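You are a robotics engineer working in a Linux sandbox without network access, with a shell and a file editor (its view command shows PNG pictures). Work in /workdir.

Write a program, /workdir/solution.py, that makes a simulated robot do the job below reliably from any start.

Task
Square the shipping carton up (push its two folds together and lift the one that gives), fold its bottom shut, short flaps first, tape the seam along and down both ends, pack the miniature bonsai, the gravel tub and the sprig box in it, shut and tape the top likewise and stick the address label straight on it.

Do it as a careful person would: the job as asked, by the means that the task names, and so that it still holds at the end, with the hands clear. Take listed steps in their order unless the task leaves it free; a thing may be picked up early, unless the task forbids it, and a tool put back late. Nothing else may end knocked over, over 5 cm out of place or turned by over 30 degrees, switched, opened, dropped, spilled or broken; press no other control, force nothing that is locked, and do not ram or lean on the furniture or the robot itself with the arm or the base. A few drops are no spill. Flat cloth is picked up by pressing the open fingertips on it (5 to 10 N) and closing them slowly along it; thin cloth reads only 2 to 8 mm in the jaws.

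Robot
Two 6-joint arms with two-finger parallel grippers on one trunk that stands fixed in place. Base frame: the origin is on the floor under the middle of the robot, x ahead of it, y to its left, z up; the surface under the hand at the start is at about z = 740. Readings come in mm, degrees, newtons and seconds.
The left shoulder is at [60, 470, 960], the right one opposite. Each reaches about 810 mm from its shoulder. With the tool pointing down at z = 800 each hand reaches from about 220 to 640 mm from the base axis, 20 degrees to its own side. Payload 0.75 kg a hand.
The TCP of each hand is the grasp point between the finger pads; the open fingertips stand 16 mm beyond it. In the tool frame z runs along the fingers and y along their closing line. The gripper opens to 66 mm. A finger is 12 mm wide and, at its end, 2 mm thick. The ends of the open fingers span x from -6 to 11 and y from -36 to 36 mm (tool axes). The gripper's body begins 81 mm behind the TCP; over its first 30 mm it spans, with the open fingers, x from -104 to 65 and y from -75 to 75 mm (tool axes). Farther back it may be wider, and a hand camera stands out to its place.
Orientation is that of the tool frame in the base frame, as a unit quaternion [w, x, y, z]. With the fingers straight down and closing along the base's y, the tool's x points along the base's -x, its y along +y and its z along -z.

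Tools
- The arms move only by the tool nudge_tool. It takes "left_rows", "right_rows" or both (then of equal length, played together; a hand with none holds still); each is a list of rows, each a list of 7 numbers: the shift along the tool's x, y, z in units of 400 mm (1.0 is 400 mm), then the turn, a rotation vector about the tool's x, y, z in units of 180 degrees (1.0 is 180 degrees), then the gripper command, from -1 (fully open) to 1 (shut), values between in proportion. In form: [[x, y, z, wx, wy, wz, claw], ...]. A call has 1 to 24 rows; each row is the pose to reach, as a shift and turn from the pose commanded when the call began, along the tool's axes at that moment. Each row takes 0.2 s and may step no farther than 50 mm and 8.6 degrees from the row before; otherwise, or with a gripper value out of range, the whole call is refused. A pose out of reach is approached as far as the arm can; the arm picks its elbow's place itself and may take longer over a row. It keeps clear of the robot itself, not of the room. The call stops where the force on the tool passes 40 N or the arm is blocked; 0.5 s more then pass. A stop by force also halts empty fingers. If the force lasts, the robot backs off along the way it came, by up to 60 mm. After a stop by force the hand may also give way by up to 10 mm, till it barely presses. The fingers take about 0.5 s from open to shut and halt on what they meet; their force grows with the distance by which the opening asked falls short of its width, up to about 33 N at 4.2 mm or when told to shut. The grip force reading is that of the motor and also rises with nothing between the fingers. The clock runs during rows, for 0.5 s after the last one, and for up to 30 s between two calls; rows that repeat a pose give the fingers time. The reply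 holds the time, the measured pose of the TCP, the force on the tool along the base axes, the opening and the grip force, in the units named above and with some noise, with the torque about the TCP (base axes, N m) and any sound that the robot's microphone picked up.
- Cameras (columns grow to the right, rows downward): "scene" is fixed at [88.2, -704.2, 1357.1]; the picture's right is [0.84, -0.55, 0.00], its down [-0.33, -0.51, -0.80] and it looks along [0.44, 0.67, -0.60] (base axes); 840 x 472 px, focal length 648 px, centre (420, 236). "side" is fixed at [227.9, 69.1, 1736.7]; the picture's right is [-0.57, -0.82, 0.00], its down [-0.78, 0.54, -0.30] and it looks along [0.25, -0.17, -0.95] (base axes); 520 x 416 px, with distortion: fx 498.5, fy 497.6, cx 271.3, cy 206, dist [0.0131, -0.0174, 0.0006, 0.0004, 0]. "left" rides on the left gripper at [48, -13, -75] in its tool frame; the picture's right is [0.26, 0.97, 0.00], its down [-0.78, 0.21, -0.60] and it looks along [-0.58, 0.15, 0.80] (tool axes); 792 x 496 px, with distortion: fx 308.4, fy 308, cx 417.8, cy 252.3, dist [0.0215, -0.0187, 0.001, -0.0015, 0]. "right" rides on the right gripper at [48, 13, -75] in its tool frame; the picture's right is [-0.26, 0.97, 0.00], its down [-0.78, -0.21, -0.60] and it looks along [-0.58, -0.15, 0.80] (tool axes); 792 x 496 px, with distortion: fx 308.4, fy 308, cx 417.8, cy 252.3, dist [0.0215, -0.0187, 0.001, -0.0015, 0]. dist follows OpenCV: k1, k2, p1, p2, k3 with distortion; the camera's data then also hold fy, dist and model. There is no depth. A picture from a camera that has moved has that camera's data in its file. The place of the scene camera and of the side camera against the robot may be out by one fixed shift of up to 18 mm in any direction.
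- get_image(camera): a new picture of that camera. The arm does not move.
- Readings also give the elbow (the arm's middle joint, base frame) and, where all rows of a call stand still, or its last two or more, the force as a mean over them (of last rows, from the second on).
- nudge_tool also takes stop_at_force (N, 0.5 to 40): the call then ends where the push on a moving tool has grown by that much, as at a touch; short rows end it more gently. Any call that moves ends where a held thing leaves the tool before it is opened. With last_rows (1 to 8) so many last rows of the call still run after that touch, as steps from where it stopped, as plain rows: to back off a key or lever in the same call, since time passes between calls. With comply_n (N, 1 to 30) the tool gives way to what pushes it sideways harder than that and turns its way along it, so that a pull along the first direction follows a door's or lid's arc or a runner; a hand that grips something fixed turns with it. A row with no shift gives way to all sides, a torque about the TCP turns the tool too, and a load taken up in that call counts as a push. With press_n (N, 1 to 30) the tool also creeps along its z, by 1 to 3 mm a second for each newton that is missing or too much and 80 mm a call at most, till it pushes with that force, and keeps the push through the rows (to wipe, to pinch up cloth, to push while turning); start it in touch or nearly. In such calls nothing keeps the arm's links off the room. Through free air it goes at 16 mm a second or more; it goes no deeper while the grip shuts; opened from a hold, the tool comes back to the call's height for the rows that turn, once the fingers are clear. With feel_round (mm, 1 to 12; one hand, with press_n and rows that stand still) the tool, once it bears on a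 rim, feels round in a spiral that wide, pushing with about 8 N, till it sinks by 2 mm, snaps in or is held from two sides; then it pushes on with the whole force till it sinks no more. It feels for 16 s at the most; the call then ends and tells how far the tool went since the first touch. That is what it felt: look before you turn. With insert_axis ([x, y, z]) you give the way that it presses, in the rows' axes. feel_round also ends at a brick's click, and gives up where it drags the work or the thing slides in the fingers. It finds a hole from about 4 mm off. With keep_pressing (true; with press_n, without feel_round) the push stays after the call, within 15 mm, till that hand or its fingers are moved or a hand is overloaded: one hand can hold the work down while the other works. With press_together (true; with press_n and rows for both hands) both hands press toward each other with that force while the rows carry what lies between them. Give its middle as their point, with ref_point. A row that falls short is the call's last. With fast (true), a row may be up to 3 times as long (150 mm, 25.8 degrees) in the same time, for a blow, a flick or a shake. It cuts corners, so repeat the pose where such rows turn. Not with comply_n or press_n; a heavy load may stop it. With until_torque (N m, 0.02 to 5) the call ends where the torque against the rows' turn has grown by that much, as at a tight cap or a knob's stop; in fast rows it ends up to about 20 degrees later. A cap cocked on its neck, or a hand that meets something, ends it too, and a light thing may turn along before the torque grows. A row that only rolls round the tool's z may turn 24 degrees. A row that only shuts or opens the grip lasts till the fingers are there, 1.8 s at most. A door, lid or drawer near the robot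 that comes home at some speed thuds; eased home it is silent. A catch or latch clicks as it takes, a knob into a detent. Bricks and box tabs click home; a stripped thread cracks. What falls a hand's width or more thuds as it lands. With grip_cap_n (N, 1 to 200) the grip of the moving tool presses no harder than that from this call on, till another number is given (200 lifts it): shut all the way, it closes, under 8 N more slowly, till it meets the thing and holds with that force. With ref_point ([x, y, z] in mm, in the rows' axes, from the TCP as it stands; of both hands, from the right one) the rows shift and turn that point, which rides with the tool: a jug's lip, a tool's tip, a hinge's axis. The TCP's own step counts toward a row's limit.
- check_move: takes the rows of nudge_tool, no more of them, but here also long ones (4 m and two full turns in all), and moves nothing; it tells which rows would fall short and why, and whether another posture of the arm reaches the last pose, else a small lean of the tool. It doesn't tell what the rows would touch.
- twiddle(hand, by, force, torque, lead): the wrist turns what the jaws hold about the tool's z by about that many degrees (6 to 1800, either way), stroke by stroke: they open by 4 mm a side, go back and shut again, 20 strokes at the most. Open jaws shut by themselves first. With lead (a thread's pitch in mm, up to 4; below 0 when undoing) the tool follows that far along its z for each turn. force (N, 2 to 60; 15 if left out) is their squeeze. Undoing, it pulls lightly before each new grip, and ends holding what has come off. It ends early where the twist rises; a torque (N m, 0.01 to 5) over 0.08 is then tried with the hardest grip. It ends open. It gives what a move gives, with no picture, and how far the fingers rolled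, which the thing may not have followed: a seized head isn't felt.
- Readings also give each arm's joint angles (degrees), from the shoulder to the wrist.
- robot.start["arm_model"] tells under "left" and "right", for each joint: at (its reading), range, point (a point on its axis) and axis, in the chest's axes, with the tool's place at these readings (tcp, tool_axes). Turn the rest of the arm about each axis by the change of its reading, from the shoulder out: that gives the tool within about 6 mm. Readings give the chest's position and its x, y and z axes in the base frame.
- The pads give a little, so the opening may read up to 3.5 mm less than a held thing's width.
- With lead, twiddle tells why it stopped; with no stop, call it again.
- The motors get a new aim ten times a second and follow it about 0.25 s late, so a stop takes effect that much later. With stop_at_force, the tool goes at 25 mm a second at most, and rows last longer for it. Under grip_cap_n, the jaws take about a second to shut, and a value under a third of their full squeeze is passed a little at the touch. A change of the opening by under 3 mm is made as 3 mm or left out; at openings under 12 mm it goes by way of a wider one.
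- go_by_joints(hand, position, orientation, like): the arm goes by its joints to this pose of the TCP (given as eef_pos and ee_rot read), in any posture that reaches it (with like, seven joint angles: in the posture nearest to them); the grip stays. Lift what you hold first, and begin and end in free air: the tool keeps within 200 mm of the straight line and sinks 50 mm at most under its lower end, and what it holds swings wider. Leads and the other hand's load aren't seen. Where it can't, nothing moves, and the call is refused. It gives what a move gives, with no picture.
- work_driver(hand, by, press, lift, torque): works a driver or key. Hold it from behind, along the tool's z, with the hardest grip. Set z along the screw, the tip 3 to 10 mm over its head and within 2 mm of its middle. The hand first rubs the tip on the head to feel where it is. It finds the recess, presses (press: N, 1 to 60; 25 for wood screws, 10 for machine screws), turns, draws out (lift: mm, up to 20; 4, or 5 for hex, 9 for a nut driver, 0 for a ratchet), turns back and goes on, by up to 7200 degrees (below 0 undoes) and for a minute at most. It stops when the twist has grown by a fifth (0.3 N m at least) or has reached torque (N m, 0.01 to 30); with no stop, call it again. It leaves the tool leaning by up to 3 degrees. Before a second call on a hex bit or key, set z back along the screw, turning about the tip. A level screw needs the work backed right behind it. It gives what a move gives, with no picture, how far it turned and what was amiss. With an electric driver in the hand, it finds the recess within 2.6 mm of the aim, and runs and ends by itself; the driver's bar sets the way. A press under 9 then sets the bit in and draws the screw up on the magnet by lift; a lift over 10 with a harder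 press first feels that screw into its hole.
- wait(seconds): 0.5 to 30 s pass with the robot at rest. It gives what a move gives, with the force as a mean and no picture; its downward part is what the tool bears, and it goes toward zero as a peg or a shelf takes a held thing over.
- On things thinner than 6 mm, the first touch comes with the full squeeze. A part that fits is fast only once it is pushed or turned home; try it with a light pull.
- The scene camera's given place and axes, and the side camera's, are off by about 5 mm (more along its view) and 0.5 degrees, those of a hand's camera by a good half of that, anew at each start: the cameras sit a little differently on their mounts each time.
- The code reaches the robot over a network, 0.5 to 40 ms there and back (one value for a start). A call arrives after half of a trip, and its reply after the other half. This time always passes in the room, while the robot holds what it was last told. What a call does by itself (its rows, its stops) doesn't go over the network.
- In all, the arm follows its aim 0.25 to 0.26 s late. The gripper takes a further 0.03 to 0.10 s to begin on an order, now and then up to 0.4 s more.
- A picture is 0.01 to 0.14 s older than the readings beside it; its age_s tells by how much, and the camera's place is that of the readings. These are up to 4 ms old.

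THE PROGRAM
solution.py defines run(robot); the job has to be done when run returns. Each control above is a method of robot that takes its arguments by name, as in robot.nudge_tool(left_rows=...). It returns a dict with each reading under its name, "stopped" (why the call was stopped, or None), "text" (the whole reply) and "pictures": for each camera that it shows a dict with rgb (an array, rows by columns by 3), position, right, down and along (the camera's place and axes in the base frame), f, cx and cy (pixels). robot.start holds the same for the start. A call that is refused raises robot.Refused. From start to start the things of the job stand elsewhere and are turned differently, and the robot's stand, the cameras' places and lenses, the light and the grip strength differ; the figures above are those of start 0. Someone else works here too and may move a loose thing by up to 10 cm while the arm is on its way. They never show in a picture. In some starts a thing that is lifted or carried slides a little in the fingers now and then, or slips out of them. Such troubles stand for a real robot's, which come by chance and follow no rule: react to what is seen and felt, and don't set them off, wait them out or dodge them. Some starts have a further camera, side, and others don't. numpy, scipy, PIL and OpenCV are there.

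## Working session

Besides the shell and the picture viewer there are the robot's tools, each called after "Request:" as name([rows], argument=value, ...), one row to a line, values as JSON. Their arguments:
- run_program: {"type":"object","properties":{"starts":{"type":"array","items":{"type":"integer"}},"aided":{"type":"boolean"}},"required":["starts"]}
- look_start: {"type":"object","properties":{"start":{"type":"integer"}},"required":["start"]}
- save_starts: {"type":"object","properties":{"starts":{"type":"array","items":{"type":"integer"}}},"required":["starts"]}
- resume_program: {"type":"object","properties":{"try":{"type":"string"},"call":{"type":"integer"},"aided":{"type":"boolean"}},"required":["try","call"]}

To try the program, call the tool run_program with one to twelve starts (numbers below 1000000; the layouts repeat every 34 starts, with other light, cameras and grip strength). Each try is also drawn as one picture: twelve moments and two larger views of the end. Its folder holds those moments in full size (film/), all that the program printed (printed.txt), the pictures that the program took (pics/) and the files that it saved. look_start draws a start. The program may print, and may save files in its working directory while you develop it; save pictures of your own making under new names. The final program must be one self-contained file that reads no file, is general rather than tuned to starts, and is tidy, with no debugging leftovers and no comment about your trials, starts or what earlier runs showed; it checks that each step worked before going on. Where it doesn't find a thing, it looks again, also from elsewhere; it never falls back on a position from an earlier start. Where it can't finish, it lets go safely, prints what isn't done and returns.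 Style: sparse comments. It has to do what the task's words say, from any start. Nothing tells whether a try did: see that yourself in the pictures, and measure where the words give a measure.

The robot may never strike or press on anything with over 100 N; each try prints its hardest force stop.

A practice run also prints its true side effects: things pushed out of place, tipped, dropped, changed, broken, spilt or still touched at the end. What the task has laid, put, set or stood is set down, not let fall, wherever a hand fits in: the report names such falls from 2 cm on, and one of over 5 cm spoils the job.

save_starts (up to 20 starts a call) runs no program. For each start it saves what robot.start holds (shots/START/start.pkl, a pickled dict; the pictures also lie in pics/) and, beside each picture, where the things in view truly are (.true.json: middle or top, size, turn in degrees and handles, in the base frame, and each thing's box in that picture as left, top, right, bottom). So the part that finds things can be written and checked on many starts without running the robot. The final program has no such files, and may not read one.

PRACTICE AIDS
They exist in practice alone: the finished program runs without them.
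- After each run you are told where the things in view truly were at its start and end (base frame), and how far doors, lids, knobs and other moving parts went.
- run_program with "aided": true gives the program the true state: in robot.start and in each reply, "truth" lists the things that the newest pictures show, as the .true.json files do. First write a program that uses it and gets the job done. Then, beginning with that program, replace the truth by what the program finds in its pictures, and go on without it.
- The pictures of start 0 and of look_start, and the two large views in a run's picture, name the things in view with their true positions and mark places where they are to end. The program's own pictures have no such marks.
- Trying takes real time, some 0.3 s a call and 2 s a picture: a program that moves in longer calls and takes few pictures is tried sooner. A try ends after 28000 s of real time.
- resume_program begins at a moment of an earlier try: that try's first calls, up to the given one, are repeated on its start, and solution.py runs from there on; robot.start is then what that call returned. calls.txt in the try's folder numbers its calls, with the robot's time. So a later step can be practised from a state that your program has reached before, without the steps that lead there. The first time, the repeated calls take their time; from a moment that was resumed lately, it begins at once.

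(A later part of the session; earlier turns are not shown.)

```bash
cd /workdir; cat src/b_rig.py; cat src/y_run.py
```

```text
#: Moving the soft arms
class Arm:
    """One arm: what it was told, what it should reach, and the errors of its joints, its camera and its stand."""
    def __init__(self,hand,reading):
        self.hand=hand; self.error=np.zeros(18); self.gap=66.; self.margin=0.; self.taken_at=None
        self.update(reading); self.forget(); self.hold(None); camera=reading['pictures'][hand]; p,R=self.read
        self.lens=(R.T@(np.array(camera['position'])-p),R.T@camera_axes(camera))
    def update(self,reading):
        w,x,y,z=reading[self.hand+'_ee_rot']
        self.read=(np.array(reading[self.hand+'_eef_pos'],float),Rotation.from_quat([x,y,z,w]).as_matrix())
        self.angles=self.refined(np.delete(reading[self.hand+'_joint angles'],2),*self.read)
        self.opening=reading[self.hand+'_opening']; self.force=np.array(reading[self.hand+'_force'],float)
    def refined(self,q,p,R):
        """Joint readings sharpened by the finer reading of the tool's pose."""
        rough,axes=fk(self.hand,q); J=jacobian(self.hand,q); J[:3]*=5
        error=np.r_[(p-rough)/200,np.radians(spin_of(R@axes.T))]
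        return q+np.degrees(np.linalg.solve(J.T@J+.01*np.eye(6),J.T@error))
    def forget(self):
        self.told=self.read; self.lost=True; self.goal=None; self.bias=np.zeros(6); self.way=np.zeros(6); self.exert()
    def hold(self,name,*load): self.held,self.load,self.width=name,load,self.opening if name else 0
    def exert(self,force=(0,0,0),torque=(0,0,0)): self.wrench=np.r_[force,torque].astype(float)
    @property
    def q(self): return self.angles+self.error[:6]
    @property
    def pose(self): return mounted(self.hand,self.error[12:],*fk(self.hand,self.q))
    @property
    def aim(self): return self.goal or self.pose
    @property
    def miss(self): return self.pose[0]-self.aim[0]
    def distance(self,points):
        (centres,),radii=arm_balls(self.hand,self.q,self.gap,self.load); squares=(points**2).sum(-1)[...,None]-2*points@centres.T+(centres**2).sum(-1)
        return (np.sqrt(np.maximum(squares,0))-radii).min(-1)
    def give(self,direction):
        """Millimetres that the tool yields for each newton along a direction."""
        lever=direction@jacobian(self.hand,self.q)[:3]
        return 1000*(lever*lever/STIFFNESS).sum()
    def solved(self,p,R,near): return ik(self.hand,*mounted(self.hand,-self.error[12:],p,R),near)
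    def reaches(self,pose):
        q=self.solved(*pose[:2],self.q)
        return q is not None and abs(q[4])>=8 and (q>Q_LOW).all() and (q<Q_HIGH).all()
    def line(self,p,R=None,gap=None,step=40.):
        p0,R0=self.aim; turn=np.zeros(3) if R is None else spin_of(R0.T@R)
        n=int(max(1,np.ceil(norm(p-p0)/step),np.ceil(norm(turn)/7)))
        return [(p0+(p-p0)*k/n,R0@spin(turn*k/n),gap) for k in range(1,n+1)]
    def toward(self,p,R=None,step=40.): return list(takewhile(self.reaches,self.line(p,R,step=step))) or[self.aim]
    def commands(self,path):
        """Poses to ask for so that the tool truly follows the path and exerts its wrench."""
        q=moved=self.q; out=[]
        for p,R,*gap in path:
            q=self.solved(p,R,q)
            if q is None or abs(q[4])<6 or (q<Q_LOW-6).any() or (q>Q_HIGH+6).any(): raise Trouble(f'the {self.hand} hand cannot reach {np.round(p)}')
            sag,friction=slack(self.hand,q); going=np.abs(q-moved)>.06
            self.way=np.where(going,np.sign(q-moved),self.way*.7); moved=np.where(going,q,moved)
            strain=np.degrees(jacobian(self.hand,q).T@self.wrench/STIFFNESS)
            asked=np.clip(q-self.error[:6]-sag+friction*self.way+self.bias+strain,Q_LOW+.3,Q_HIGH-.3)
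            out.append((*fk(self.hand,asked),gap[0] if gap else None))
        self.goal=tuple(path[-1][:2])
        return out

class Rig:
    """Both arms, the cameras and the things that the arms must keep clear of."""
    def __init__(self,robot):
        self.robot=robot; self.arms={hand:Arm(hand,robot.start) for hand in HANDS}
        self.things={}; self.places={}; self.packed=[]; self.astray=set(); self.carton=self.gun=self.gun_home=None; self.turning=self.label_laid=False; self.label_turn=0; self.edge=self.ground=None; self.heard=''; self.scene_error=np.zeros(6); self.tints={}
    def __getitem__(self,hand): return self.arms[hand]
    def call(self,control,**arguments):
        try: reply=getattr(self.robot,control)(**arguments)
        except self.robot.Refused as refusal: raise Trouble(f'{control} was refused: {refusal}')
        for arm in self.arms.values(): arm.update(reply)
        self.heard+=' '+(reply.get('heard') or '')
        return reply
    def wait(self,seconds): self.call('wait',seconds=seconds)
    def play(self,paths,**options):
        """Runs a path of (position, orientation, finger gap) for one hand or both together."""
        n=max(map(len,paths.values())); asked={h:self[h].commands(path+path[-1:]*(n-len(path))) for h,path in paths.items()}
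        rows={h:[] for h in paths}; last={h:self[h].told for h in paths}
        for k in range(n):
            steps={h:(asked[h][k][0]-last[h][0],spin_of(last[h][1].T@asked[h][k][1])) for h in paths}
            m=int(max(max(norm(shift)/49,norm(turn)/8.4) for shift,turn in steps.values()))+1
            for h,(shift,turn) in steps.items():
                rows[h]+=[(last[h][0]+shift*j/m,last[h][1]@spin(turn*j/m),asked[h][k][2]) for j in range(1,m+1)]; last[h]=asked[h][k]
        n=len(rows[h])
        for batch in np.array_split(np.arange(n),(n+23)//24):
            arguments={}
            for h in paths:
                arm=self[h]; p0,R0=arm.told; arguments[h+'_rows']=[]
                for p,R,gap in(rows[h][k] for k in batch):
                    arm.gap=arm.gap if gap is None else gap
                    row=(*((p-p0)@R0/400),*(spin_of(R0.T@R)/180),np.clip(1-arm.gap/33,-1,1))
                    arguments[h+'_rows'].append([float(value) for value in row])
                arm.told=(p,R)
            self.check(self.call('nudge_tool',**arguments,**options),paths)
    def check(self,reply,moved):
        """Raises Trouble if a move was stopped or fell well short, or if a hand has lost what it held."""
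        shortfalls=[float(mm)+2*float(turn) for mm,turn in re.findall(r'short by ([\d.]+) mm and ([\d.]+)',reply['text'])]
        short=max(shortfalls,default=99*('out of reach' in reply['text'])); why=reply['stopped'] or 'a pose was out of reach'*(short>8)
        for hand,arm in self.arms.items():
            if why and(hand in moved or hand in why): arm.forget()
            elif short and hand in moved: arm.lost=True
            if why and hand in moved and "robot's body" in reply['text']: arm.margin+=min(short,20)+4
            if hand in why and 'left the tool' in why or arm.opening<arm.width-12: why=why or f'the {arm.held} has slipped out'; self.lose(hand)
        if why: raise Trouble(why)
    def lose(self,hand):
        """Notes that a thing has slipped out of a hand, and about where."""
        arm=self[hand]
        if arm.held in self.places and arm.held not in self.things:
            p,R=arm.pose; self.places[arm.held]=np.r_[(p+R@np.vstack(arm.load)[:,:3].mean(0))[:2],self.places[arm.held][2]]
        arm.hold(None); arm.gap=66.
    def move(self,hand,p,R=None,gap=None,step=40.): self.play({hand:self[hand].line(p,R,gap,step)})
    def shift(self,hand,by,gap=None,step=40.): self.move(hand,self[hand].aim[0]+by,None,gap,step)
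    def move_both(self,poses,step=40.): self.play({h:self[h].line(*pose,step=step) for h,pose in poses.items()})
    def withdraw(self,step=25.,**shifts):
        """Takes the push off hands and shifts them, each as far as it can go."""
        for hand in shifts: self[hand].exert()
        self.play({h:self[h].toward(self[h].aim[0]+by,step=step) for h,by in shifts.items()})
    def grip(self,hands,gap,rows=4,force=200): self.play({h:[(*self[h].aim,gap)]*rows for h in hands},grip_cap_n=force)
    def settle(self,*hands,tolerance=1.,tries=4,most=1.5):
        """Trims the joints' aim until the tools stand where they should."""
        for _ in range(tries):
            off=[self[h] for h in hands if norm(self[h].miss)>tolerance]
            if not off: break
            for arm in off: arm.bias=np.clip(arm.bias+.85*(arm.solved(*arm.aim,arm.q)-arm.q),-most,most)
            self.play({arm.hand:[arm.aim] for arm in off})
    def hop(self,hand,q):
        """Goes by the joints, which also makes the commanded pose known again."""
        arm=self[hand]; asked=np.clip(q-arm.error[:6]-slack(hand,q)[0],Q_LOW+.3,Q_HIGH-.3); p,R=fk(hand,asked); x,y,z,w=Rotation.from_matrix(R).as_quat().tolist()
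        self.call('go_by_joints',hand=hand,position=p.tolist(),orientation=[w,x,y,z],like=np.insert(asked,2,0).tolist())
        arm.told=(p,R); arm.goal=mounted(hand,arm.error[12:],*fk(hand,q)); arm.lost=False
    def clearance(self,hand,Q,gap=None,skip=(),alone=False):
        """Distance from the arm to the table, the trunk, the known things and the other arm, for each posture."""
        arm=self[hand]; centres,radii=arm_balls(hand,Q,arm.gap if gap is None else gap,arm.load)
        gaps=[block_gap(thing,centres) for name,thing in self.things.items() if name not in skip]
        gaps.append(np.maximum(centres[...,0]-174,centres[...,2]-846)+8+30*alone)
        gaps.append(np.maximum(norm(centres[...,:2]-shoulder(hand)[:2],axis=-1)-105,centres[...,2]-1020)+999*(np.arange(len(radii))>=len(radii)-8))
        if 'table' not in skip: gaps.append(centres[...,2]-TABLE)
        if not alone: gaps.append(self[OTHER[hand]].distance(centres)-10)
        return (np.min(gaps,0)-radii).min(1)
    def rate(self,hand,path,gap=0,skip=('carton','table'),enough=15):
        """How comfortably a hand can follow a path; below zero it cannot."""
        room,Q=postures(hand,path,self[hand].margin)
        return room if Q is None else min(room,self.clearance(hand,Q,gap,skip,True).min(),enough)
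    def route(self,hand,start,end,gap,room=25.):
        """A way through joint space, found with two random trees."""
        ends=self.clearance(hand,np.array([start,end]),gap)-3; rng=np.random.default_rng(1)
        def span(a,b): return norm((a-b)*[8,8,6,3,4,1.5],axis=-1)
        def free(a,b):
            Q=np.linspace(a,b,int(span(a,b)/22)+2); needed=np.minimum(ends[0]+room/250*span(Q,start),ends[1]+room/250*span(Q,end))
            return (self.clearance(hand,Q,gap)>=np.minimum(room,needed)).all()
        if free(start,end): return [start,end]
        low=[-60,-80,22,-170,min(16,start[4],end[4]),-170]; trees=([[start]],[[end]])
        for k in range(1500):
            scatter=rng.normal(size=6)*[8,12,12,20,15,20]*rng.uniform(.3,1.5+k/200)
            q=np.clip(start+(end-start)*rng.choice([0,1,rng.random()])+scatter,low,Q_HIGH-8); joined=[]
            for tree in trees:
                branch=min(tree,key=lambda way:span(way[-1],q))
                if free(branch[-1],q): tree.append(branch+[q]); joined.append(branch)
            if len(joined)==2: break
        else:
            if room>8: return self.route(hand,start,end,gap,room-20)
            raise Trouble(f'there is no free way for the {hand} hand')
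        way=joined[0]+[q]+joined[1][::-1]
        for _ in range(25):
            i,j=sorted(rng.choice(len(way)-1,2,replace=False)); a,b=(way[n]+(way[n+1]-way[n])*rng.random() for n in(i,j))
            if free(a,b): way=way[:i+1]+[a,b]+way[j+1:]
        return way
    def travel(self,hand,pose,gap=None,then=()):
        """Goes round all known things to a pose, in the posture that suits the path which follows."""
        arm=self[hand]; Q=postures(hand,[pose,*then])[1]; gap=None if arm.held else gap
        if Q is None or spare(hand,Q,-12)<-4: raise Trouble(f'the {hand} hand cannot reach {np.round(pose[0])}')
        if arm.lost: self.hop(hand,arm.q)
        way=self.route(hand,arm.q,Q[0],max(arm.gap,gap or 0)); Q=np.vstack([np.linspace(a,b,30) for a,b in zip(way,way[1:])])
        p,R=chains(hand,Q)[2:]; turns=np.degrees(Rotation.from_matrix(R[:-1].transpose(0,2,1)@R[1:]).magnitude())
        cost=np.r_[0,np.cumsum(np.max([norm(np.diff(p,axis=0),axis=1)/40,turns/7.2,np.abs(np.diff(Q,axis=0)).max(1)/11],0)+1e-9)]
        marks=np.linspace(0,cost[-1],int(cost[-1])+2)[1:]; rows=[]; side=np.sign(arm.q[4]); arm.bias=np.zeros(6); arm.exert()
        for q in np.stack([np.interp(marks,cost,joint) for joint in Q.T],1):
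            if q[4]*side>=9: rows.append((*fk(hand,q),gap)); continue
            if rows: self.play({hand:rows})
            self.hop(hand,q); rows=[]; side=np.sign(q[4])*(abs(q[4])>=9)
        self.play({hand:rows or [(*pose[:2],gap)]})
    def look(self,*cameras): return [View(self,name,self.robot.get_image(camera=name)['pictures'][name]) for name in cameras]

#: The job
def taping_place(rig):
    carrying=[cage_move(hand,start=rig.carton) for hand in HANDS] if rig.carton.front>70 else[carry_move(rig.carton)]
    later=LABEL_MOVES if rig.carton.closed_below else[cage_move(hand,goal=UPRIGHT) for hand in HANDS]
    return station(rig,[*carrying,HOLD_MOVE,*STROKE_MOVES,*later],rig.carton.but(x=380,y=-175,head=-50,shear=90),range(345,466,15),range(-210,-104,15),range(-65,-34,5))
def fold_flaps(rig):
    """Folds the short flaps in, then the long ones, and brings the carton to where it is taped."""
    if rig.carton.back<BENT:
        if not rig.carton.closed_below and abs(rig.carton.shear-90)>8: square(rig)
        within_reach(rig,FLAP_MOVES,packing_place if rig.carton.closed_below else shear_bench); fold_short_flaps(rig); crease(rig,'back')
        rig['right'].hold(None); rig.withdraw(right=UP*60+rig.carton.d*25); rest(rig,'right'); expect(rig,rig.carton.but(right=85)); track(rig)
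    if rig.carton.front<BENT: crease(rig,'front',taping_place(rig))
def tape(rig):
    fold_flaps(rig); within_reach(rig,(HOLD_MOVE,*STROKE_MOVES),taping_place); hold_shut(rig)
    if not can_make(rig,STROKE_MOVES,least=-7): raise Trouble('the carton has slid out of reach')
    take_gun(rig); lay_tape(rig)
def finish(rig):
    for hand in HANDS: rest(rig,hand)
def let_go(rig):
    """Frees the hands from the carton, draws them clear and puts back what they hold."""
    top=max(origin[2]+(centres+halves)[:,2].max() for name,(origin,_,centres,halves) in rig.things.items() if name!='leaflet')
    for hand,arm in rig.arms.items():
        arm.exert(); arm.goal=None
        if arm.held=='carton': arm.hold(None)
    for hand in HANDS:
        with suppress(Trouble): rig[hand].held or rig.grip([hand],max(rig[hand].gap,46))
    for shift in(lambda arm:UP*12-arm.pose[1][:,2]*45*(not arm.held),lambda arm:UP*np.clip(top+70-arm.pose[0][2],0,250)):
        for hand,arm in rig.arms.items():
            with suppress(Trouble): rig.withdraw(**{hand:shift(arm)})
    for hand,arm in rig.arms.items():
        with suppress(Trouble):
            if KIND.get(arm.held) in ITEMS: put_back(rig,hand)
            if arm.held=='tape gun': put_gun(rig)
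            rest(rig,hand)
def recover(rig):
    """After a failed step: clears the hands, then looks at the carton and for whatever has slipped out."""
    let_go(rig)
    if any(KIND.get(arm.held) in ITEMS for arm in rig.arms.values()): raise Trouble('an item could not be put back')
    if rig.carton is None: return
    review(rig)
    rig.things={name:thing for name,thing in rig.things.items() if KIND.get(name) not in rig.astray}
    for name in FIRST_SEEN:
        if known_as(rig,name) or name in rig.packed or name in(KIND.get(arm.held) for arm in rig.arms.values()): continue
        if name in ITEMS and rig.carton.closed_below and is_packed(rig,name): rig.packed.append(name)
        else: find(rig,name)
    if 'tape gun' in rig.astray and not rig['right'].held: right_gun(rig); rest(rig,'right')
    for name in set(items_out(rig))&set(ROLLED): stand_item(rig,name)
STEPS=(('find the things',survey),('make room for the carton',make_room),('open the carton',open_tube),('stand it up',stand_up),('square it',square),
 ('fold the bottom flaps',fold_flaps),('tape the bottom',tape),('put the tape gun back',put_gun),('turn the carton over',turn_over),('spread the top flaps',splay),
 *((f'pack the {item}',partial(pack,item=item)) for item in ITEMS),('fold the top flaps',fold_flaps),('tape the top',tape),('put the tape gun back again',put_gun),('stick the label on',stick_label),('move the hands clear',finish))
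ATTEMPTS=6
def run(robot):
    rig=Rig(robot)
    for number,(name,step) in enumerate(STEPS):
        if DBG_SKIP(rig,number): continue
        for arm in rig.arms.values(): arm.margin=0.
        for attempt in range(ATTEMPTS):
            try:
                if attempt: recover(rig)
                step(rig); break
            except Exception as trouble: print(f'Trouble in the step "{name}": {trouble}'); DBG_TRACE()
        else:
            with suppress(Exception): let_go(rig)
            print('Not done:',', '.join(name for name,_ in STEPS[number:-1])); return
    print('The carton is packed, taped and labelled.')
    for item in rig.astray&set(ITEMS): print(f'Not done: the {item} was not set down; it slipped into the carton and lies as it fell.')
```

```bash
cd /workdir; cat tmp/v.py; cat dev/hook.py; python3 tmp/v.py 139_start276 680 730; sed -n 1,200p src/c_see.py | head -80
```

```text
import sys; sys.path.insert(0,'/workdir/dev'); from off import *
import io
def state(run,n):
    class Un(pickle.Unpickler):
        def persistent_load(s,n): return None if n=='ROBOT' else globals()[n]
    return Un(io.BytesIO(pickle.load(open(rundir(run)+'/state.pkl','rb'))[n][1])).load()
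class Run:
    "R=Run(name); R.view(call) -> View (R.rig's arms stand as at that call); R.T(call) -> truth; R.pics = {call: cam}"
    def __init__(s,run):
        s.name=run; s.S=pickle.load(open(rundir(run)+'/state.pkl','rb')); s.rig=state(run,max(s.S)); s.off=s.S[min(s.S)][0]; s.L=pickle.load(open(rundir(run)+'/log.pkl','rb'))
        s.pics={i+s.off:kw['camera'] for i,(n,kw,r) in enumerate(s.L) if n=='get_image'}; s.out=open(rundir(run)+'/out.txt').read().split('\n')
    def reading(s,k): return next(r for n,kw,r in s.L[k-s.off::-1] if 'left_eef_pos' in r)
    def at(s,k):
        for a in s.rig.arms.values(): a.update(s.reading(k))
        return s.rig
    def view(s,k):
        c=s.pics[k]; p=s.L[k-s.off][2]['pictures'][c]; return View(s.at(k),c,dict(p,rgb=cv2.imdecode(p['rgb'],1)))
    def T(s,k): return names(s.L[k-s.off][2])
    def snap(s,k): return state(s.name,max(n for n,(c,_) in s.S.items() if c<=k))
def pic(v,gain=1): return np.clip(v.rgb.pixels*v.rgb.unit*gain,0,255).astype(np.uint8)[...,::-1].copy()
if __name__=='__main__':
    # v.py run cols width calls...   |   v.py run a b
    R=Run(sys.argv[1])
    if len(sys.argv)==4: print(*[f'{k}{c[0]}' for k,c in R.pics.items() if int(sys.argv[2])<=k<=int(sys.argv[3])])
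    else: mont([pic(R.view(int(k))) for k in sys.argv[4:]],int(sys.argv[2]),int(sys.argv[3]))

# ---- dev hooks ----
import sys,pickle,io,base64,traceback,resource,time,faulthandler
class Log:
    def __init__(s,robot): s.r=robot; s.start=dict(robot.start,pictures={h:dict(position=[0,0,0],right=[1,0,0],down=[0,1,0],along=[0,0,1]) for h in HANDS}) if STATE else robot.start; s.Refused=robot.Refused; s.log=[('start',{},robot.start)]; s.truth={}; s.take(robot.start)
    def take(s,r):
        if 'truth' in r: s.now={t['name'].replace('shipping carton ','').replace('shipping ',''):t for t in r['truth']}; s.truth.update(s.now)
    def __getattr__(s,n):
        def f(**kw):
            r=getattr(s.r,n)(**kw); s.take(r); s.log.append((n,kw,dict(r,pictures={c:dict(p,rgb=cv2.imencode('.jpg',p['rgb'],[1,96])[1]) for c,p in r.get('pictures',{}).items()}))); return r
        return f
    now={}
class Pk(pickle.Pickler):
    def persistent_id(s,o):
        if isinstance(o,type) and o.__module__==Rig.__module__: return o.__name__
        if isinstance(o,Log): return 'ROBOT'
class Un(pickle.Unpickler):
    def persistent_load(s,n): return globals()[n]
SNAP={}; ROBOT=None; RIG=None
def ncall(): return OFFSET+len(ROBOT.log)-1
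def fmt(x):
    if isinstance(x,Carton): return '<%.0f,%.0f,%.1f s%.1f%s %s>'%(x.x,x.y,x.head,x.shear,'L'*x.lying+'B'*x.closed_below,fmt(np.array([x.left,x.right,x.front,x.back])))
    if isinstance(x,dict): return ' '.join(f'{k}={fmt(v)}' for k,v in x.items())
    if isinstance(x,(np.ndarray,list,tuple)): return ','.join(fmt(v) for v in x)
    if isinstance(x,(float,np.floating)): return ('%.1f'%x).replace('-0.0','0').replace('.0','') if abs(x)<20 else '%.0f'%x
    return str(x)
def DBG(*a): print(ncall(),*map(fmt,a))
def DBG_TRACE(): print(*[l.strip().split(', ')[-1][3:]+':'+l.split('line ')[1].split(',')[0] for l in traceback.format_exc().split('\n') if l.strip().startswith('File')][1:])
def TRUE(name='carton'):
    T=ROBOT.now
    if name!='carton':
        t=next((t for n,t in T.items() if name in n and 'feeder' not in n),None); return '|T '+(fmt(t['centre'])+' y%.0f t%s'%(t['yaw'],t.get('tilt')) if t else '-')
    c=T.get('carton'); k=T.get('back wall'); o='|T '
    if c: o+=fmt((np.array(c['centre'][:2])+k['centre'][:2])/2 if k and c['centre'][2]>760 else c['centre'][:2])+' y%.0f t%s '%(c['yaw'],c['tilt'])
    return o+' '.join(''.join(w[0] if w!='back' else 'k' for w in n.split()[:2])+'%.0f'%T[n]['now'] for n in sorted(T) if 'now' in T[n] and abs(T[n]['now'])>=1 and n not in('back wall','right wall') and('wall' in n or 'flap' in n) and not(n.split()[1]=='bottom' and 'left top flap' in T and RIG.carton and RIG.carton.closed_below))
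def MISS(*hands): return ' '.join(h[0]+':'+fmt(RIG[h].miss) for h in hands or HANDS)
def DBG_SKIP(rig,number):
    global RIG; RIG=rig
    if number<FIRST: return True
    if number==FIRST and STATE:
        vars(rig).update(vars(Un(io.BytesIO(base64.b64decode(STATE))).load()))
        for arm in rig.arms.values(): arm.margin=0.
        if FORCE:
            for arm in rig.arms.values(): arm.update(ROBOT.r.start); arm.forget()
            exec(FORCE,globals(),{'rig':rig})
        if vars(rig).pop("gun_out",0): rig.astray.add("tape gun")
    f=io.BytesIO(); Pk(f).dump(rig); SNAP[number]=(ncall(),f.getvalue())
    if number>LAST: raise SystemExit
    print(f'== {number} {STEPS[number][0]} #{ncall()} rss {resource.getrusage(0).ru_maxrss>>10} cpu {time.process_time():.0f}')
real_run=run
def run(robot):
    global ROBOT
    old=sys.stdout; sys.stdout=open('out.txt','w',buffering=1); faulthandler.enable(sys.stdout); ROBOT=Log(robot)
    try:
        real_run(ROBOT); f=io.BytesIO(); Pk(f).dump(RIG); SNAP.setdefault(len(STEPS),(ncall(),f.getvalue()))
    except SystemExit: pass
    except Exception: print(traceback.format_exc(limit=-3))
    finally:
        n,kw,r=ROBOT.log[0]; ROBOT.log[0]=(n,kw,dict(r,pictures={c:dict(p,rgb=cv2.imencode('.jpg',p['rgb'],[1,96])[1]) for c,p in r.get('pictures',{}).items()}))
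        pickle.dump(ROBOT.log,open('log.pkl','wb')); pickle.dump(SNAP,open('state.pkl','wb')); print('end',ncall(),ROBOT.log[-1][2].get('t')); sys.stdout.close(); sys.stdout=old
def DBG_LOOK(*a,cam='scene',of=None,inside=None): ROBOT.get_image(camera=cam); DBG(*a,MISS(),INSIDE(inside) if inside else TRUE(of or 'carton'))
def INSIDE(name):
    T=ROBOT.truth; t=next((t for n,t in T.items() if name in n and 'feeder' not in n),None); c,k=T['carton'],T['back wall']; mid=(np.array(c['centre'])+k['centre'])/2; d=RIG.carton.head+wrap(c['yaw']-RIG.carton.head,180)
    return '|uvz '+fmt((np.array(t['centre'])-mid)@rz(d))+' y%.0f t%s'%(wrap(t['yaw']-d,90),t.get('tilt'))+('' if any(name in n for n in ROBOT.now) else ' OLD')
680l 687l 688l 690l 691s 700s 701l 702r 711s 714l 717r 720l 723r 725l 727l 729l

#: Seeing
def camera_axes(picture):
    u,_,v=np.linalg.svd(np.array([picture['right'],picture['down'],picture['along']],float).T)
    return u@v
def ramp(x,low,high): return np.clip((x-low)/(high-low),0,1)
def colour_is(kind,colours):
    """How well balanced colours (log red/green, log green/blue, log brightness) suit a kind of surface."""
    a,b,light=np.moveaxis(colours,-1,0)
    if kind=='table': return ramp(-a,.12,.22)*ramp(-np.abs(b),-.3,-.2)
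    if kind=='solid': return 1-colour_is('table',colours)
    if kind=='card': return ramp(a+b,.16,.3)*ramp(a,-.02,.06)*ramp(b-.4*a,-.1,0)
    if kind=='red': return ramp(a,.4,.6)*ramp(-np.abs(b),-.45,-.33)
    if kind=='green': return ramp(-a,.15,.3)*ramp(b,.22,.4)
    if kind=='purple': return np.maximum(ramp(a,0,.12)*ramp(-b,.12,.28),ramp(np.minimum(a,-b),.01,.04)*ramp(light,.05,.2)*ramp(-a,-.35,-.25))
    if kind=='white': return ramp(-np.hypot(a,b),-.24,-.14)*ramp(light,-.1,.15)
    return ramp(-np.hypot(a,b),-.26,-.16)*ramp(-light,.35,.6)

class Raster:
    """An image that is kept as short integers and read between its pixels."""
    def __init__(self,image): self.unit=np.float32(np.abs(image).max()/32000+1e-9); self.pixels=np.int16(image/self.unit)
    def __call__(self,uv): return self.unit*cv2.remap(self.pixels,uv.astype(np.float32),None,cv2.INTER_LINEAR,borderMode=cv2.BORDER_REPLICATE)

class View:
    """A picture with balanced colours, the true place of its camera and the arms as they stood."""
    def __init__(self,rig,name,picture):
        self.name=name; self.screens=(); self.given=(np.array(picture['position'],float),camera_axes(picture))
        self.focal=np.array([picture['f'],picture.get('fy',picture['f'])]); self.centre=np.array([picture['cx'],picture['cy']])-.5
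        self.dist=np.array(picture.get('dist',[0]*5),float); self.size=np.array(picture['rgb'].shape[1::-1])
        balls=[arm_balls(arm.hand,arm.q,arm.opening) for arm in rig.arms.values()]
        self.balls=np.vstack([np.c_[centres[0],radii] for centres,radii in balls])
        if name=='scene': self.place(rig.scene_error)
        else:
            arm=rig[name]; self.lens=arm.lens; R=self.given[1]@arm.lens[1].T
            self.angles=arm.refined(arm.angles,self.given[0]-R@arm.lens[0],R); self.place(arm.error)
        self.balls=self.balls[norm(self.balls[:,:3]-self.p,axis=1)>self.balls[:,3]+12]
        rgb=cv2.GaussianBlur(picture['rgb'].astype(np.float32),(0,0),.7); self.rgb=Raster(rgb); self.colours=Raster(self.balanced(rgb,rig.tints))
    def balanced(self,rgb,tints):
        """Makes up for clipped channels, and takes out the camera's colour cast and exposure by the look of the table or the card."""
        logs=np.log(rgb+8); image=np.dstack([logs[...,0]-logs[...,1],logs[...,1]-logs[...,2],logs.mean(2)])
        clipped=ramp(rgb,243,251); both=clipped[...,:2]*clipped[...,1:]; image[...,0]+=.15*ramp(255-rgb.min(2),12,30)*(clipped[...,0]-both[...,1])
        points=patch(320,700,-500,440,TABLE,12)[None]; uv=self.pixels(points); colours=Raster(image)(uv); a,b,light=np.moveaxis(colours,-1,0); lit=self.shows(points)&(light>4)
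        teal,card=lit&(a<-.18)&(np.abs(b)<.25),lit&(np.abs(a-.19)<.26)&(np.abs(b-.34)<.2); count,tint=tints.get(self.name,(0,np.zeros(2)))
        for seen,usual,worth in((teal,(-.36,.03),1),(card,(.2,.33),.1)):
            unclipped=colours[seen&(self.rgb(uv).max(2)<240)]
            if len(unclipped)>max(40,count/worth,.6*seen.sum()): count,tint=tints[self.name]=len(unclipped)*worth,np.median(unclipped[:,:2],0)-usual
        image[...,:2]-=np.float32(tint)*(1-both); image[...,2]-=np.median(light[teal]) if teal.sum()>30 else 5
        return image
    def place(self,error):
        if self.name=='scene': self.p,self.R=self.given[0]+error[:3],spin(error[3:])@self.given[1]
        else:
            p,R=mounted(self.name,error[12:],*fk(self.name,self.angles+error[:6])); self.p,self.R=p+R@(self.lens[0]+error[6:9]),R@spin(error[9:12])@self.lens[1]
    def pixels(self,points):
        local=(points-self.p)@self.R; x,y=np.moveaxis(np.clip(local[...,:2]/np.maximum(local[...,2:],1),-4,4),-1,0)
        k=self.dist; r2=np.minimum(x*x+y*y,3.2); radial=1+r2*(k[0]+r2*(k[1]+r2*k[4]))
        bent=[x*radial+2*k[2]*x*y+k[3]*(r2+2*x*x),y*radial+k[2]*(r2+2*y*y)+2*k[3]*x*y]
        return np.stack(bent,-1)*self.focal+self.centre
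    def shows(self,points):
        """Whether points lie within the picture and not behind an arm or a screen."""
        uv=self.pixels(points); rays=points-self.p; depth=norm(rays,axis=-1,keepdims=True); to_balls=self.balls[:,:3]-self.p; along=rays@to_balls.T/depth
        hidden=((to_balls**2).sum(1)-along**2<self.balls[:,3]**2)&(along>0)&(along<depth+self.balls[:,3])
        shown=(rays@self.R[:,2]>15)&(uv>3).all(-1)&(uv<self.size-4).all(-1)&~hidden.any(-1)
        for planes in self.screens: shown[shown]=entry(self.p,rays[shown],planes)>.97
        return shown
    def over_table(self,points):
        """Whether points surely have the table as their background."""
        rays=points-self.p; x,y,_=(self.p+rays*(TABLE-self.p[2])/np.minimum(rays[:,2:],-1e-6)).T
        return (x>330)&(x<900)&(y>-650)&(y<390)
    def past(self,carton):
        """This view, for things that the carton may hide."""
        view=copy(self); view.screens=[faces(board) for _,board in carton.parts()] if carton else()
        return view
    def votes(self,kind,points):
        """+1 where a grid of points shows that kind of surface, -1 where it shows another, 0 where it is hidden."""
        colours=self.colours(self.pixels(points)); known=self.shows(points)*(1 if kind=='dark' else 1-colour_is('dark',colours))
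        return (2*colour_is(kind,colours)-1)*known,known

def slab(corner,a,b,c): ring=corner+np.array([a*0,a,a+b,b]); return np.array([ring,ring+c])
def brick(low,high): low=np.array(low,float); return slab(low,*np.diag(high-low))
def drum(x,y,z0,z1,r0,r1=None,n=20):
```

```bash
cd /workdir; cat src/d_find.py; cat src/e_plan.py
```

```text
#: Finding things
def calibrate(rig,views,carton,reaches=(70,40,20,10,5,4)):
    """Learns the joints' offsets and the cameras' errors from many views of the flat carton."""
    share={'scene':slice(3,9),'left':slice(9,27),'right':slice(27,45)}; guess=np.r_[carton.x,carton.y,carton.head,np.zeros(42)]
    spread=[40,40,10,12,12,12,.5,.5,.5,*[.7,.25,.25,3,2,3,2.5,2.5,2,.25,.25,.25,3,3,1.5,.2,.2,.01]*2]
    x=np.r_[guess[:3],rig.scene_error,rig['left'].error,rig['right'].error]
    def state(x):
        for view in views: view.place(x[share[view.name]])
        return carton.but(x=x[0],y=x[1],head=x[2])
    for reach in reaches:
        parts=state(x).parts(); seen=[edges(view,parts,reach,9.) for view in views]
        def errors(x):
            points=corners(state(x).parts())
            return np.concatenate([((view.pixels(weights@points)-uv)*normal).sum(1) for view,(weights,uv,normal,_) in zip(views,seen)])
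        x,left,_=solve(errors,x,guess,spread,max(1.2,reach/3))
    rig.scene_error=x[share['scene']]
    for hand,arm in rig.arms.items(): arm.error=x[share[hand]]; arm.goal=None
    return state(x),(np.abs(left)<1.5).sum()/sum(s[3] for s in seen)
def disc(x,y,z,r): return np.array([p for p in patch(x-r,x+r,y-r,y+r,z,7) if np.hypot(p[0]-x,p[1]-y)<=r])

class Thing:
    """How a thing looks: its parts, coloured marks to search for, the headings to try and its bounds."""
    def __init__(self,parts,marks,heads,*bounds): self.parts,self.marks,self.heads,self.bounds=parts,marks,heads,bounds

THINGS={
 'leaflet':Thing([('white',slab(np.array([-211,-96,0.]),*np.array([[422,0,0],[0,145.5,265],[0,2,0]])))],
    [('white',np.array([(x,145*t-96,265*t) for x in range(-200,201,20) for t in(.02,.3,.6,.95)])),('table',patch(-200,200,-112,-112,0,20))],range(-130,-49,5),((-212,-97,0),(212,97,90)),((-212,-49,0),(212,97,180)),((-212,0,0),(212,97,267))),
 'tape gun':Thing([('red',bar(-152.5,-23.6,-16.8,29,10.7,15,5)),('card',drum(37.2,10.1,4.5,53.5,54.1,n=36)),('red',drum(37.2,10.1,53.5,55.2,36,n=36))],
    [('red',patch(-148,-28,-24,-10,42,7)),('red',disc(36,10,54,28))],range(-180,180,6),((-154,-30,0),(0,-5,45)),((-20,-25,0),(93,42,56)),((2,-50,0),(70,65,56)),((70,-63,0),(156,0,58))),
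 'overturned gun':Thing(placed([('red',bar(-152.5,-23.6,16.8,26,10.7,15,5)),('card',drum(37.2,-10.1,2,51,54.1,n=36)),('solid',np.array([[(x,y,z) for x,y in((-40,-18),(72,-19),(147,52),(147,57),(-40,42))] for z in(53,55)],float))],0,ry(-2.7)),
    [('red',patch(-148,-45,10,24,39,6)),('card',np.c_[37+45*cos(np.arange(205,340,5)),-10+45*sin(np.arange(205,340,5)),np.full(27,50)]),('solid',patch(-30,90,10,38,54,14))],range(-180,180,6),((-154,5,0),(0,30,45)),((-40,-65,0),(156,63,58))),
 'label':Thing([('white',brick((-38.3,-58,75.4),(38.3,58,75.9))),('',brick((-60,-33,0),(60,85,74)))],
    [('white',patch(-35,35,-54,54,75)),('solid',patch(-50,50,-25,75,36,20)),('dark',np.vstack([patch(x,x,-20,75,72,5) for x in(-50,50)]))],range(-140,-39,5),((-60,-33,0),(60,85,77)),((-39,-58,68),(39,0,77))),
 'sprig box':Thing([('purple',brick((-45,-25,0),(45,25,35)))],[('purple',patch(-42,42,-22,22,34,7)),('purple',patch(-42,42,-22,22,12,14))],range(-90,90,10),((-45,-25,0),(45,25,35))),
 'gravel tub':Thing([('green',drum(0,0,52,62,26))],[('green',disc(0,0,60,22)),('solid',disc(0,0,12,15))],[0],((-26,-26,0),(26,26,62))),
 'bonsai':Thing([('white',drum(0,0,26.3,28.3,27)),('red',drum(0,0,49,65.4,15.4,25.7)),('red',drum(0,0,65.4,81.8,25.7,15.4))],
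    [('red',np.vstack([disc(0,0,z,15) for z in(54,72)])),('solid',disc(0,0,12,20))],[0],((-28,-28,0),(28,28,87)))}
def on_edge(turn,height,top):
    """The tape gun as it may come to stand after a fall."""
    R=rx(-90)@rz(turn); p=UP*height-R[:,2]*29; marks=[('red',patch(-148,-40,-17,-17,29,4)),('solid',disc(37,10,29,45)[::2])]
    return Thing(placed(THINGS['tape gun'].parts,p,R),placed(marks,p,R),range(-180,180,6),((-155,-30,0),(155,30,top)))
ON_EDGE={'gun on its roll':on_edge(-20.5,50,160),'gun on its roller':on_edge(186.5,45,115)}
def on_side(name,middle,body,marks):
    """A round item as it lies after a fall, with its top toward +x."""
    parts=placed([*THINGS[name].parts,('solid',body)],np.array([-middle,0,26.5]),ry(90))
    return Thing(parts,marks,range(-180,180,10),((-middle,-27,0),(middle,27,54)))
ON_SIDE={
 'sprig box on its side':Thing([('purple',brick((-45,-17.5,0),(45,17.5,50)))],[('purple',patch(-42,42,-14,14,49,7)),('purple',patch(-42,42,-14,14,18,14))],range(-90,90,10),((-45,-18,0),(45,18,50))),
 'gravel tub on its side':on_side('gravel tub',31,drum(0,0,0,52,25),[('green',np.array([(26,24*sin(a),26+24*cos(a)) for a in range(-70,71,5)])),('solid',patch(-26,10,-16,16,30,7))]),
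 'bonsai on its side':on_side('bonsai',43,drum(0,0,0,26,21,25),[('red',np.vstack([disc(22,0,z,15) for z in(18,36)])),('solid',patch(-38,-18,-15,15,30,5))])}
THINGS.update(**ON_EDGE,**ON_SIDE)
ITEMS=('sprig box','gravel tub','bonsai')
GUNS=('tape gun','overturned gun',*ON_EDGE)
WAYS_UP={'tape gun':GUNS,'leaflet':('leaflet',),'label':('label',),**{item:(item,item+' on its side') for item in ITEMS}}
KIND={name:kind for kind,names in WAYS_UP.items() for name in names}
def known_as(rig,kind): return next((name for name in WAYS_UP[kind] if name in rig.things),None)
def items_out(rig): return list(filter(None,(known_as(rig,item) for item in ITEMS)))
FIRST_SEEN=('leaflet','tape gun','label',*ITEMS)
def spot(place,z=0.): return np.array([place[0],place[1],TABLE+z])
def note(rig,name,place):
    thing=THINGS[name]; head=place[2]*(len(thing.heads)>1); rig.places[name]=rig.places[KIND[name]]=np.array([*place[:2],head]); rig.things[name]=block(spot(place),head,*thing.bounds)
def sighting(rig,views,name,near):
    """The share of a thing's outline that is confirmed at its likeliest place, and that place; no share if it is not found."""
    thing=THINGS[name]; low,high=((220,-760),(940,rig.ground[:,1].max()+55)) if near is None else(near[:2]-130,near[:2]+130)
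    def fitted(guess,spread): return fit(views,lambda x:placed(thing.parts,spot(x),rz(x[2])),guess,spread,(12,6,4),5.)
    taken=[rig.things[other] for other in('leaflet','label',*GUNS*(name not in GUNS)) if other!=name and other in rig.things]
    for _ in range(3):
        guess,votes=search(views,thing.marks,low,high,thing.heads,8 if name=='leaflet' else 5,taken); place,share,doubt=fitted(guess,(10,10,8))
        found=doubt[:2].max()<2.5 and share>(.3 if KIND[name]=='bonsai' and votes>.6 else.45 if votes>(0 if KIND[name]=='sprig box' else.25) else.75)
        if found or votes<.25: break
        taken=[*taken,block(spot(guess),0,((-50,-50,0),(50,50,50)))]
    if near is not None:
        again,confirmed,doubt=fitted(near,(3,3,3))
        if confirmed>(share-.05 if found else.6) and doubt[:2].min()<1.5: place,share,found=again,confirmed,True
        place[2]=near[2]+wrap(place[2]-near[2],180 if KIND[name]=='sprig box' else 360)
    if not found and name in WAYS_UP or KIND[name] in ITEMS and rig.carton and not known_as(rig,KIND[name]): DBG('found' if found else 'not found',name,guess,votes*100,place,share*100,doubt,TRUE(KIND[name]))
    return share*found,place
def locate(rig,views,name,near=None):
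    """Looks for a thing all over the table, or at and round a known place. Tells whether it was found. What fell may lie any way up."""
    views=[view.past(rig.carton) for view in views]; names=WAYS_UP[KIND[name]] if rig.carton and not known_as(rig,KIND[name]) else[name]
    (share,place),name=max(((sighting(rig,views,name,near),name) for name in names),key=lambda option:option[0][0])
    if share: note(rig,name,place)
    return share>0
def vantages(rig,hand,target,distances,downs=(85,68,50)):
    """Postures, clear of everything, from which a hand's camera sees the target above its fingertips."""
    sight=frame(np.array([-.32,-.1*SIDE[hand],.95]),np.array([0,1.,0])); Q=[]
    for distance,down,head,roll in product(distances,downs,range(0,360,30),range(0,360,30)):
        R=orient(head,down,roll); q=ik(hand,target-R[:,2]*distance-R@sight.T@rig[hand].lens[0],R@sight.T)
        if q is not None and (q>Q_LOW+12).all() and (q<Q_HIGH-12).all() and q[4]>22 and q[2]>36: Q.append(q)
    return np.array(Q)[rig.clearance(hand,np.array(Q),66)>40] if Q else np.zeros((0,6))
def effort(Q,q): return norm((Q-q)*[2,2,1.5,1,1,.6],axis=-1)
def look_from(rig,hand,q): rig.travel(hand,fk(hand,q),66); return rig.look(hand)
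def look_at(rig,hand,target,others=(),distances=(260,340),downs=(85,68,50)):
    """A hand camera's view of the target, from another side than the other views."""
    Q=vantages(rig,hand,target,distances,downs)
    if not len(Q): return []
    p,R=chains(hand,Q)[2:]; rays=unit(p+R@rig[hand].lens[0]-target); apart=np.min([np.full(len(Q),.7),*(norm(rays-unit(view.p-target),axis=1) for view in others)],0)
    return look_from(rig,hand,Q[(300*apart-effort(Q,rig[hand].q)+60*rays[:,2]).argmax()])
def rest(rig,hand): rig.travel(hand,(np.array([330,-420.*SIDE[hand],1030]),orient(0,80)))
def find(rig,name,hands=HANDS):
    """Looks for a thing where it was, then from other sides and over the rest of the table."""
    near=rig.places.get(name); views=[]
    for k,target in enumerate([near]*2*(near is not None)+[(330,220),(530,200),(400,400),(420,-50),(620,-150),(480,-480),(650,-560)][::-1 if name in GUNS else 1]):
        hand='left' if target[1]>-60 and 'left' in hands else hands[-1]; views=views[-3:]+look_at(rig,hand,spot(target,30),views[-1:])
        if(k or name in rig.things) and locate(rig,views+rig.look('scene'),name,near if k<2 else None): return rig.places[name]
    raise Trouble(f'the {name} was not found')
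def expect(rig,carton): rig.carton=carton; rig.things['carton']=carton.block()
def track(rig,hands=HANDS,loose=(),place=25,shear=3):
    """Fits the carton to new pictures. If doubt is left, the given hands look from elsewhere."""
    guess=rig.carton; views=rig.look('scene',*HANDS); hands=[hand for hand in hands if not rig[hand].held]
    for attempt in range(5):
        state,share,doubt=guess.matched(views,loose,place,shear)
        if share<.7: state,share,doubt=max((state,share,doubt),guess.sought(views,130).matched(views,loose,25,shear),key=lambda result:result[1])
        DBG('track',len(views),state,share*100,doubt,TRUE())
        state=state.settled()
        surprise=hands and attempt<2 and any(abs(getattr(state,name)-getattr(guess,name))>9 for name in loose)
        if share>.6 and not surprise and doubt<(3.5 if not hands else 1.2 if attempt<3 else 2): expect(rig,state); return state
        if not hands: break
        if share>.6: rig.things['carton']=state.block()
        views=views+look_at(rig,hands[attempt%len(hands)],rig.things['carton'][0],views,(280,360))
    raise Trouble('the carton does not look as it should')
def review(rig):
    """Finds out afresh in what state the carton is, trying each that a failed step may have left."""
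    last=rig.carton; views=rig.look('scene'); bodies=[last]
    for hand in HANDS*2: views+=look_at(rig,hand,rig.things['carton'][0],views,(330,420)); rest(rig,hand)
    if last.closed_below: pass
    elif rig.turning: bodies.append(Carton(last.x,last.y,last.head-25,closed_below=True))
    elif last.left<10: bodies+=[Carton(last.x,last.y,last.head,*state) for state in((3,True),(22,True),(45,True),(45,False),(75,False),(110,False))]
    states=[guess.matched(views,shear=8)[0] for guess in(last,*(body.sought(views,200,85) for body in bodies))]
    state=max(states,key=lambda state:state.support(views)+15*(state is states[0])); state,share,_=state.matched(views,FLAPS[::-1]*(not state.lying)); DBG('review',state,share*100,TRUE())
    if share<.6: raise Trouble('the carton is not in a state that is known')
    expect(rig,state.settled())
def front_edge(views):
    """The table's near edge as the coefficients of x over y."""
    X,Y=np.meshgrid(np.arange(170,420,4.),np.arange(-400,451,20.)); points=np.dstack([X,Y,X*0+TABLE]); votes=0
    for view in views:
        colours=view.colours(view.pixels(points)); votes=votes+view.shows(points)*(2*colour_is('table',colours)+colour_is('card',colours)-1)
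    rise=cv2.filter2D(np.clip(votes,-1,1),-1,np.r_[-np.ones(8),0,np.ones(8)][None]); rows=rise.max(1)>10; x,y=X[0,rise.argmax(1)][rows],Y[rows,0]
    if len(x)<5: raise Trouble("the table's edge was not seen")
    lines=[(slope,np.median(x-slope*y)) for slope in np.arange(-.3,.3,.01)]
    return np.array(min(lines,key=lambda line:np.median(np.abs(np.polyval(line,y)-x))))
def safe_ground(views):
    """Points on the left half of the table that lie well within its edges."""
    X,Y=np.meshgrid(np.arange(180,640,10.),np.arange(-100,600,10.)); points=np.dstack([X,Y,X*0+TABLE])
    votes,known=np.sum([view.votes('table',points) for view in views],0); seen=cv2.morphologyEx(np.uint8(votes>.2-.4*known),cv2.MORPH_OPEN,np.ones((3,3)))
    border=max(cv2.findContours(seen,cv2.RETR_EXTERNAL,cv2.CHAIN_APPROX_SIMPLE)[0],key=cv2.contourArea)
    return points[(cv2.erode(cv2.fillConvexPoly(seen*0,cv2.convexHull(border),1),np.ones((9,9)))>0)&(X>255)&(X<560)&(Y<480)]
def survey(rig):
    """Calibrates the arms on the flat carton and finds everything else."""
    views=rig.look('scene',*HANDS); flat=Carton(0,0,0,2,True)
    rig.things={'unseen':block(UP*TABLE,0,((590,-530,0),(850,170,270)),((250,-600,0),(750,600,90)))}
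    for hand in HANDS: rest(rig,hand)
    views+=rig.look('scene'); scene=views[-1]
    for hand in HANDS[::-1]:
        views+=look_at(rig,hand,spot((430,-30-100*SIDE[hand])),distances=(400,460))
        (flat.x,flat.y,flat.head),votes=search(views,flat.marks(),(280,-340),(640,120),range(-130,-29,5),8); rest(rig,hand)
        if votes>.5: break
    if votes<.3: raise Trouble('the flat carton was not found')
    views=[scene]
    for hand in HANDS:
        Q=np.vstack([vantages(rig,hand,flat.at(u,v,10),(250,340)) for u,v in((-30,-70),(-30,70),(75,0),(180,-70),(180,70))]); chosen=[Q[effort(Q,rig[hand].q).argmin()]]
        Q=Q[(np.abs(Q[:,3])<75)&(np.abs(Q[:,5]-chosen[0][5])<130)]
        for _ in range(7): chosen.append(Q[np.min([effort(Q,q) for q in chosen],0).argmax()])
        while chosen: views+=look_from(rig,hand,chosen.pop(effort(np.array(chosen),rig[hand].q).argmin()))
        rest(rig,hand)
    flat,share=calibrate(rig,views,flat); DBG('share',share*100,flat,TRUE())
    if share<.68: raise Trouble('the views of the flat carton do not agree')
    for hand,place in(('right',(480,-480)),('left',(330,200)),('left',(540,200)),('left',(380,380))): views+=look_at(rig,hand,spot(place),distances=(330,400))
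    rig.edge=front_edge(views); rig.ground=safe_ground(views)
    for name in FIRST_SEEN:
        if not locate(rig,views,name): find(rig,name)
    expect(rig,flat); del rig.things['unseen']; DBG(rig.places,rig.edge*[100,1])

#: Choosing where and how to work
ENOUGH=10.
class Move:
    """A hand's part in a step: its path for a state of the carton, the styles to choose from, its finger gap, the things it may touch and how many of its first poses must stay off the carton."""
    def __init__(self,hand,path,styles=((),),gap=0,skip=(),outside=0): self.hand,self.path,self.styles,self.gap,self.skip,self.outside=hand,path,styles,gap,skip,outside
    def rate(self,rig,carton,style):
        path=self.path(carton,style); balls=hand_balls(self.hand,self.gap); room=rig.rate(self.hand,path,self.gap,('carton','table',*self.skip))
        if room<-20 or not self.outside: return room
        return min(room,(block_gap(carton.block(),np.array([p+balls[:,:3]@R.T for p,R,*_ in path[:self.outside]]))-balls[:,3]).min())
    def best(self,rig,carton,enough=ENOUGH):
        """The rating of the first style whose path is comfortable, or else of the best one, and that style."""
        best=(-np.inf,None)
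        for style in self.styles:
            best=max(best,(min(self.rate(rig,carton,style),enough),style),key=lambda option:option[0])
            if best[0]>=enough: break
        return best
def can_make(rig,moves,carton=None,least=-3): return all(move.best(rig,carton or rig.carton)[0]>least for move in moves)
def room_for(rig,carton):
    points=np.vstack([carton.marks()[0][1]@rz(carton.head).T+spot((carton.x,carton.y)),corners(carton.parts())])
    return min(block_gap(thing,points).min()-10 for name,thing in rig.things.items() if name!='carton')
def footing(rig,carton):
    """Room between the carton and other things, or between its base and the table's edge."""
    if carton.lying: base,overhang=corners(carton.parts()),85
    else: base,overhang=np.array([middle+along*length*t for middle,_,along,length,_ in map(carton.wall,FLAPS) for t in(-.14,.14)]),12*carton.closed_below
    return min(room_for(rig,carton),(base[:,0]-np.polyval(rig.edge,base[:,1])).min()+overhang)
class Sweep:
    """The room that the carton itself needs while it changes its shape."""
    def __init__(self,*changes): self.changes=changes
    def best(self,rig,carton): return min(room_for(rig,carton.but(**change)) for change in self.changes),None
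def station(rig,moves,like,xs,ys,heads,attainable=lambda carton:True):
    """The place for the carton, near the given one, from which the hands make their moves most comfortably."""
    def cost(carton): return np.hypot(carton.x-like.x,carton.y-like.y)/40+abs(carton.head-like.head)/8+5*(carton is not like)
    best=(-75,None); moves=list(moves)
    for carton in sorted([like,*(like.but(x=x,y=y,head=head) for x,y,head in product(xs,ys,heads))],key=cost):
        if ENOUGH-cost(carton)<=best[0]: break
        score=min(ENOUGH,footing(rig,carton))-cost(carton)
        for k,move in enumerate(moves):
            if score<=best[0]: break
            rating=move.best(rig,carton)[0]; score=min(score,min(rating,3*rating)-cost(carton))
            if score<=best[0]: moves.insert(0,moves.pop(k))
        if score>best[0] and (carton is like or attainable(carton)): best=(score,carton)
    if best[1] is None: raise Trouble('there is no room for the carton')
    DBG('station',best[1],footing(rig,best[1]),[move.best(rig,best[1])[0] for move in moves])
    return best[1]
def apart(a,b): return np.hypot(a.x-b.x,a.y-b.y)+3*abs(a.head-b.head)
def slide(rig,goal,poses,step):
    """Slides the held carton to a goal, on a way bowed toward the robot if something stands close. poses gives the hands' poses for a state of the carton."""
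    def way(bow,n):
        states={t:rig.carton.toward(goal,t) for t in np.linspace(0,1,n)[1:]}
        return [state.but(x=state.x-bow*sin(180*t)) for t,state in states.items()]
    def paths(states): return {hand:[poses(state)[hand] for state in states] for hand in poses(goal)}
    def rating(bow):
        states=way(bow,9)[:-1]
        return min(20,*(footing(rig,state) for state in states),*(20+3*min(rig.rate(hand,path),0) for hand,path in paths(states).items()))-bow/10
    bow=max(range(0,61,15),key=rating); DBG('slide',rig.carton,goal,bow,[rating(b) for b in range(0,61,15)])
    states=way(bow,int((apart(rig.carton,goal)+bow)/step)+2); rig.play(paths(states)); expect(rig,states[-1])
def go(rig,hand,path,gap,first=True):
    """Travels to the start of a path. The first hand to do so sends the other away if that is in the way."""
    Q=postures(hand,path)[1]; other=rig[OTHER[hand]]
    if first and Q is not None and not other.held:
        centres,radii=arm_balls(hand,Q[0],gap,rig[hand].load)
        if (other.distance(centres)-radii).min()<30: rest(rig,other.hand)
    rig.travel(hand,path[0],gap,path[1:])
def approach(rig,*moves):
    """Brings the hands to the start of their moves and looks again. Returns the carton and each move's style."""
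    for attempt in range(5):
        before=rig.carton; styles=[move.best(rig,before)[1] for move in moves]
        for move,style in zip(moves,styles): go(rig,move.hand,move.path(before,style),move.gap,move is moves[0])
        rig.settle(*(move.hand for move in moves),tolerance=2.5,tries=1)
        try: track(rig,(),place=3,shear=2)
        except Trouble:
            if attempt<2: track(rig); continue
        if apart(before,rig.carton)<30: return rig.carton,*styles
    raise Trouble('the carton does not stay in one place')
def close_in(rig,hand,name,plan,path_of,gap):
    """Brings a hand before a thing and looks again until it is seen to stay there. Returns its place and what plan made of it."""
    confirmed=False
    for _ in range(5):
        place=rig.places[name]; planned=plan(place); go(rig,hand,path_of(place,planned),gap); rig.settle(hand,tolerance=2,tries=1)
        seen=locate(rig,rig.look(hand,'scene'),name,place)
        if norm(rig.places[name]-place)<15 and(seen or confirmed): return rig.places[name],planned
        confirmed=not seen and norm(find(rig,name,(hand,))-place)<8
    raise Trouble(f'the {name} does not stay in one place')
def above(pose,height): return pose[0]+UP*height,*pose[1:]
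```

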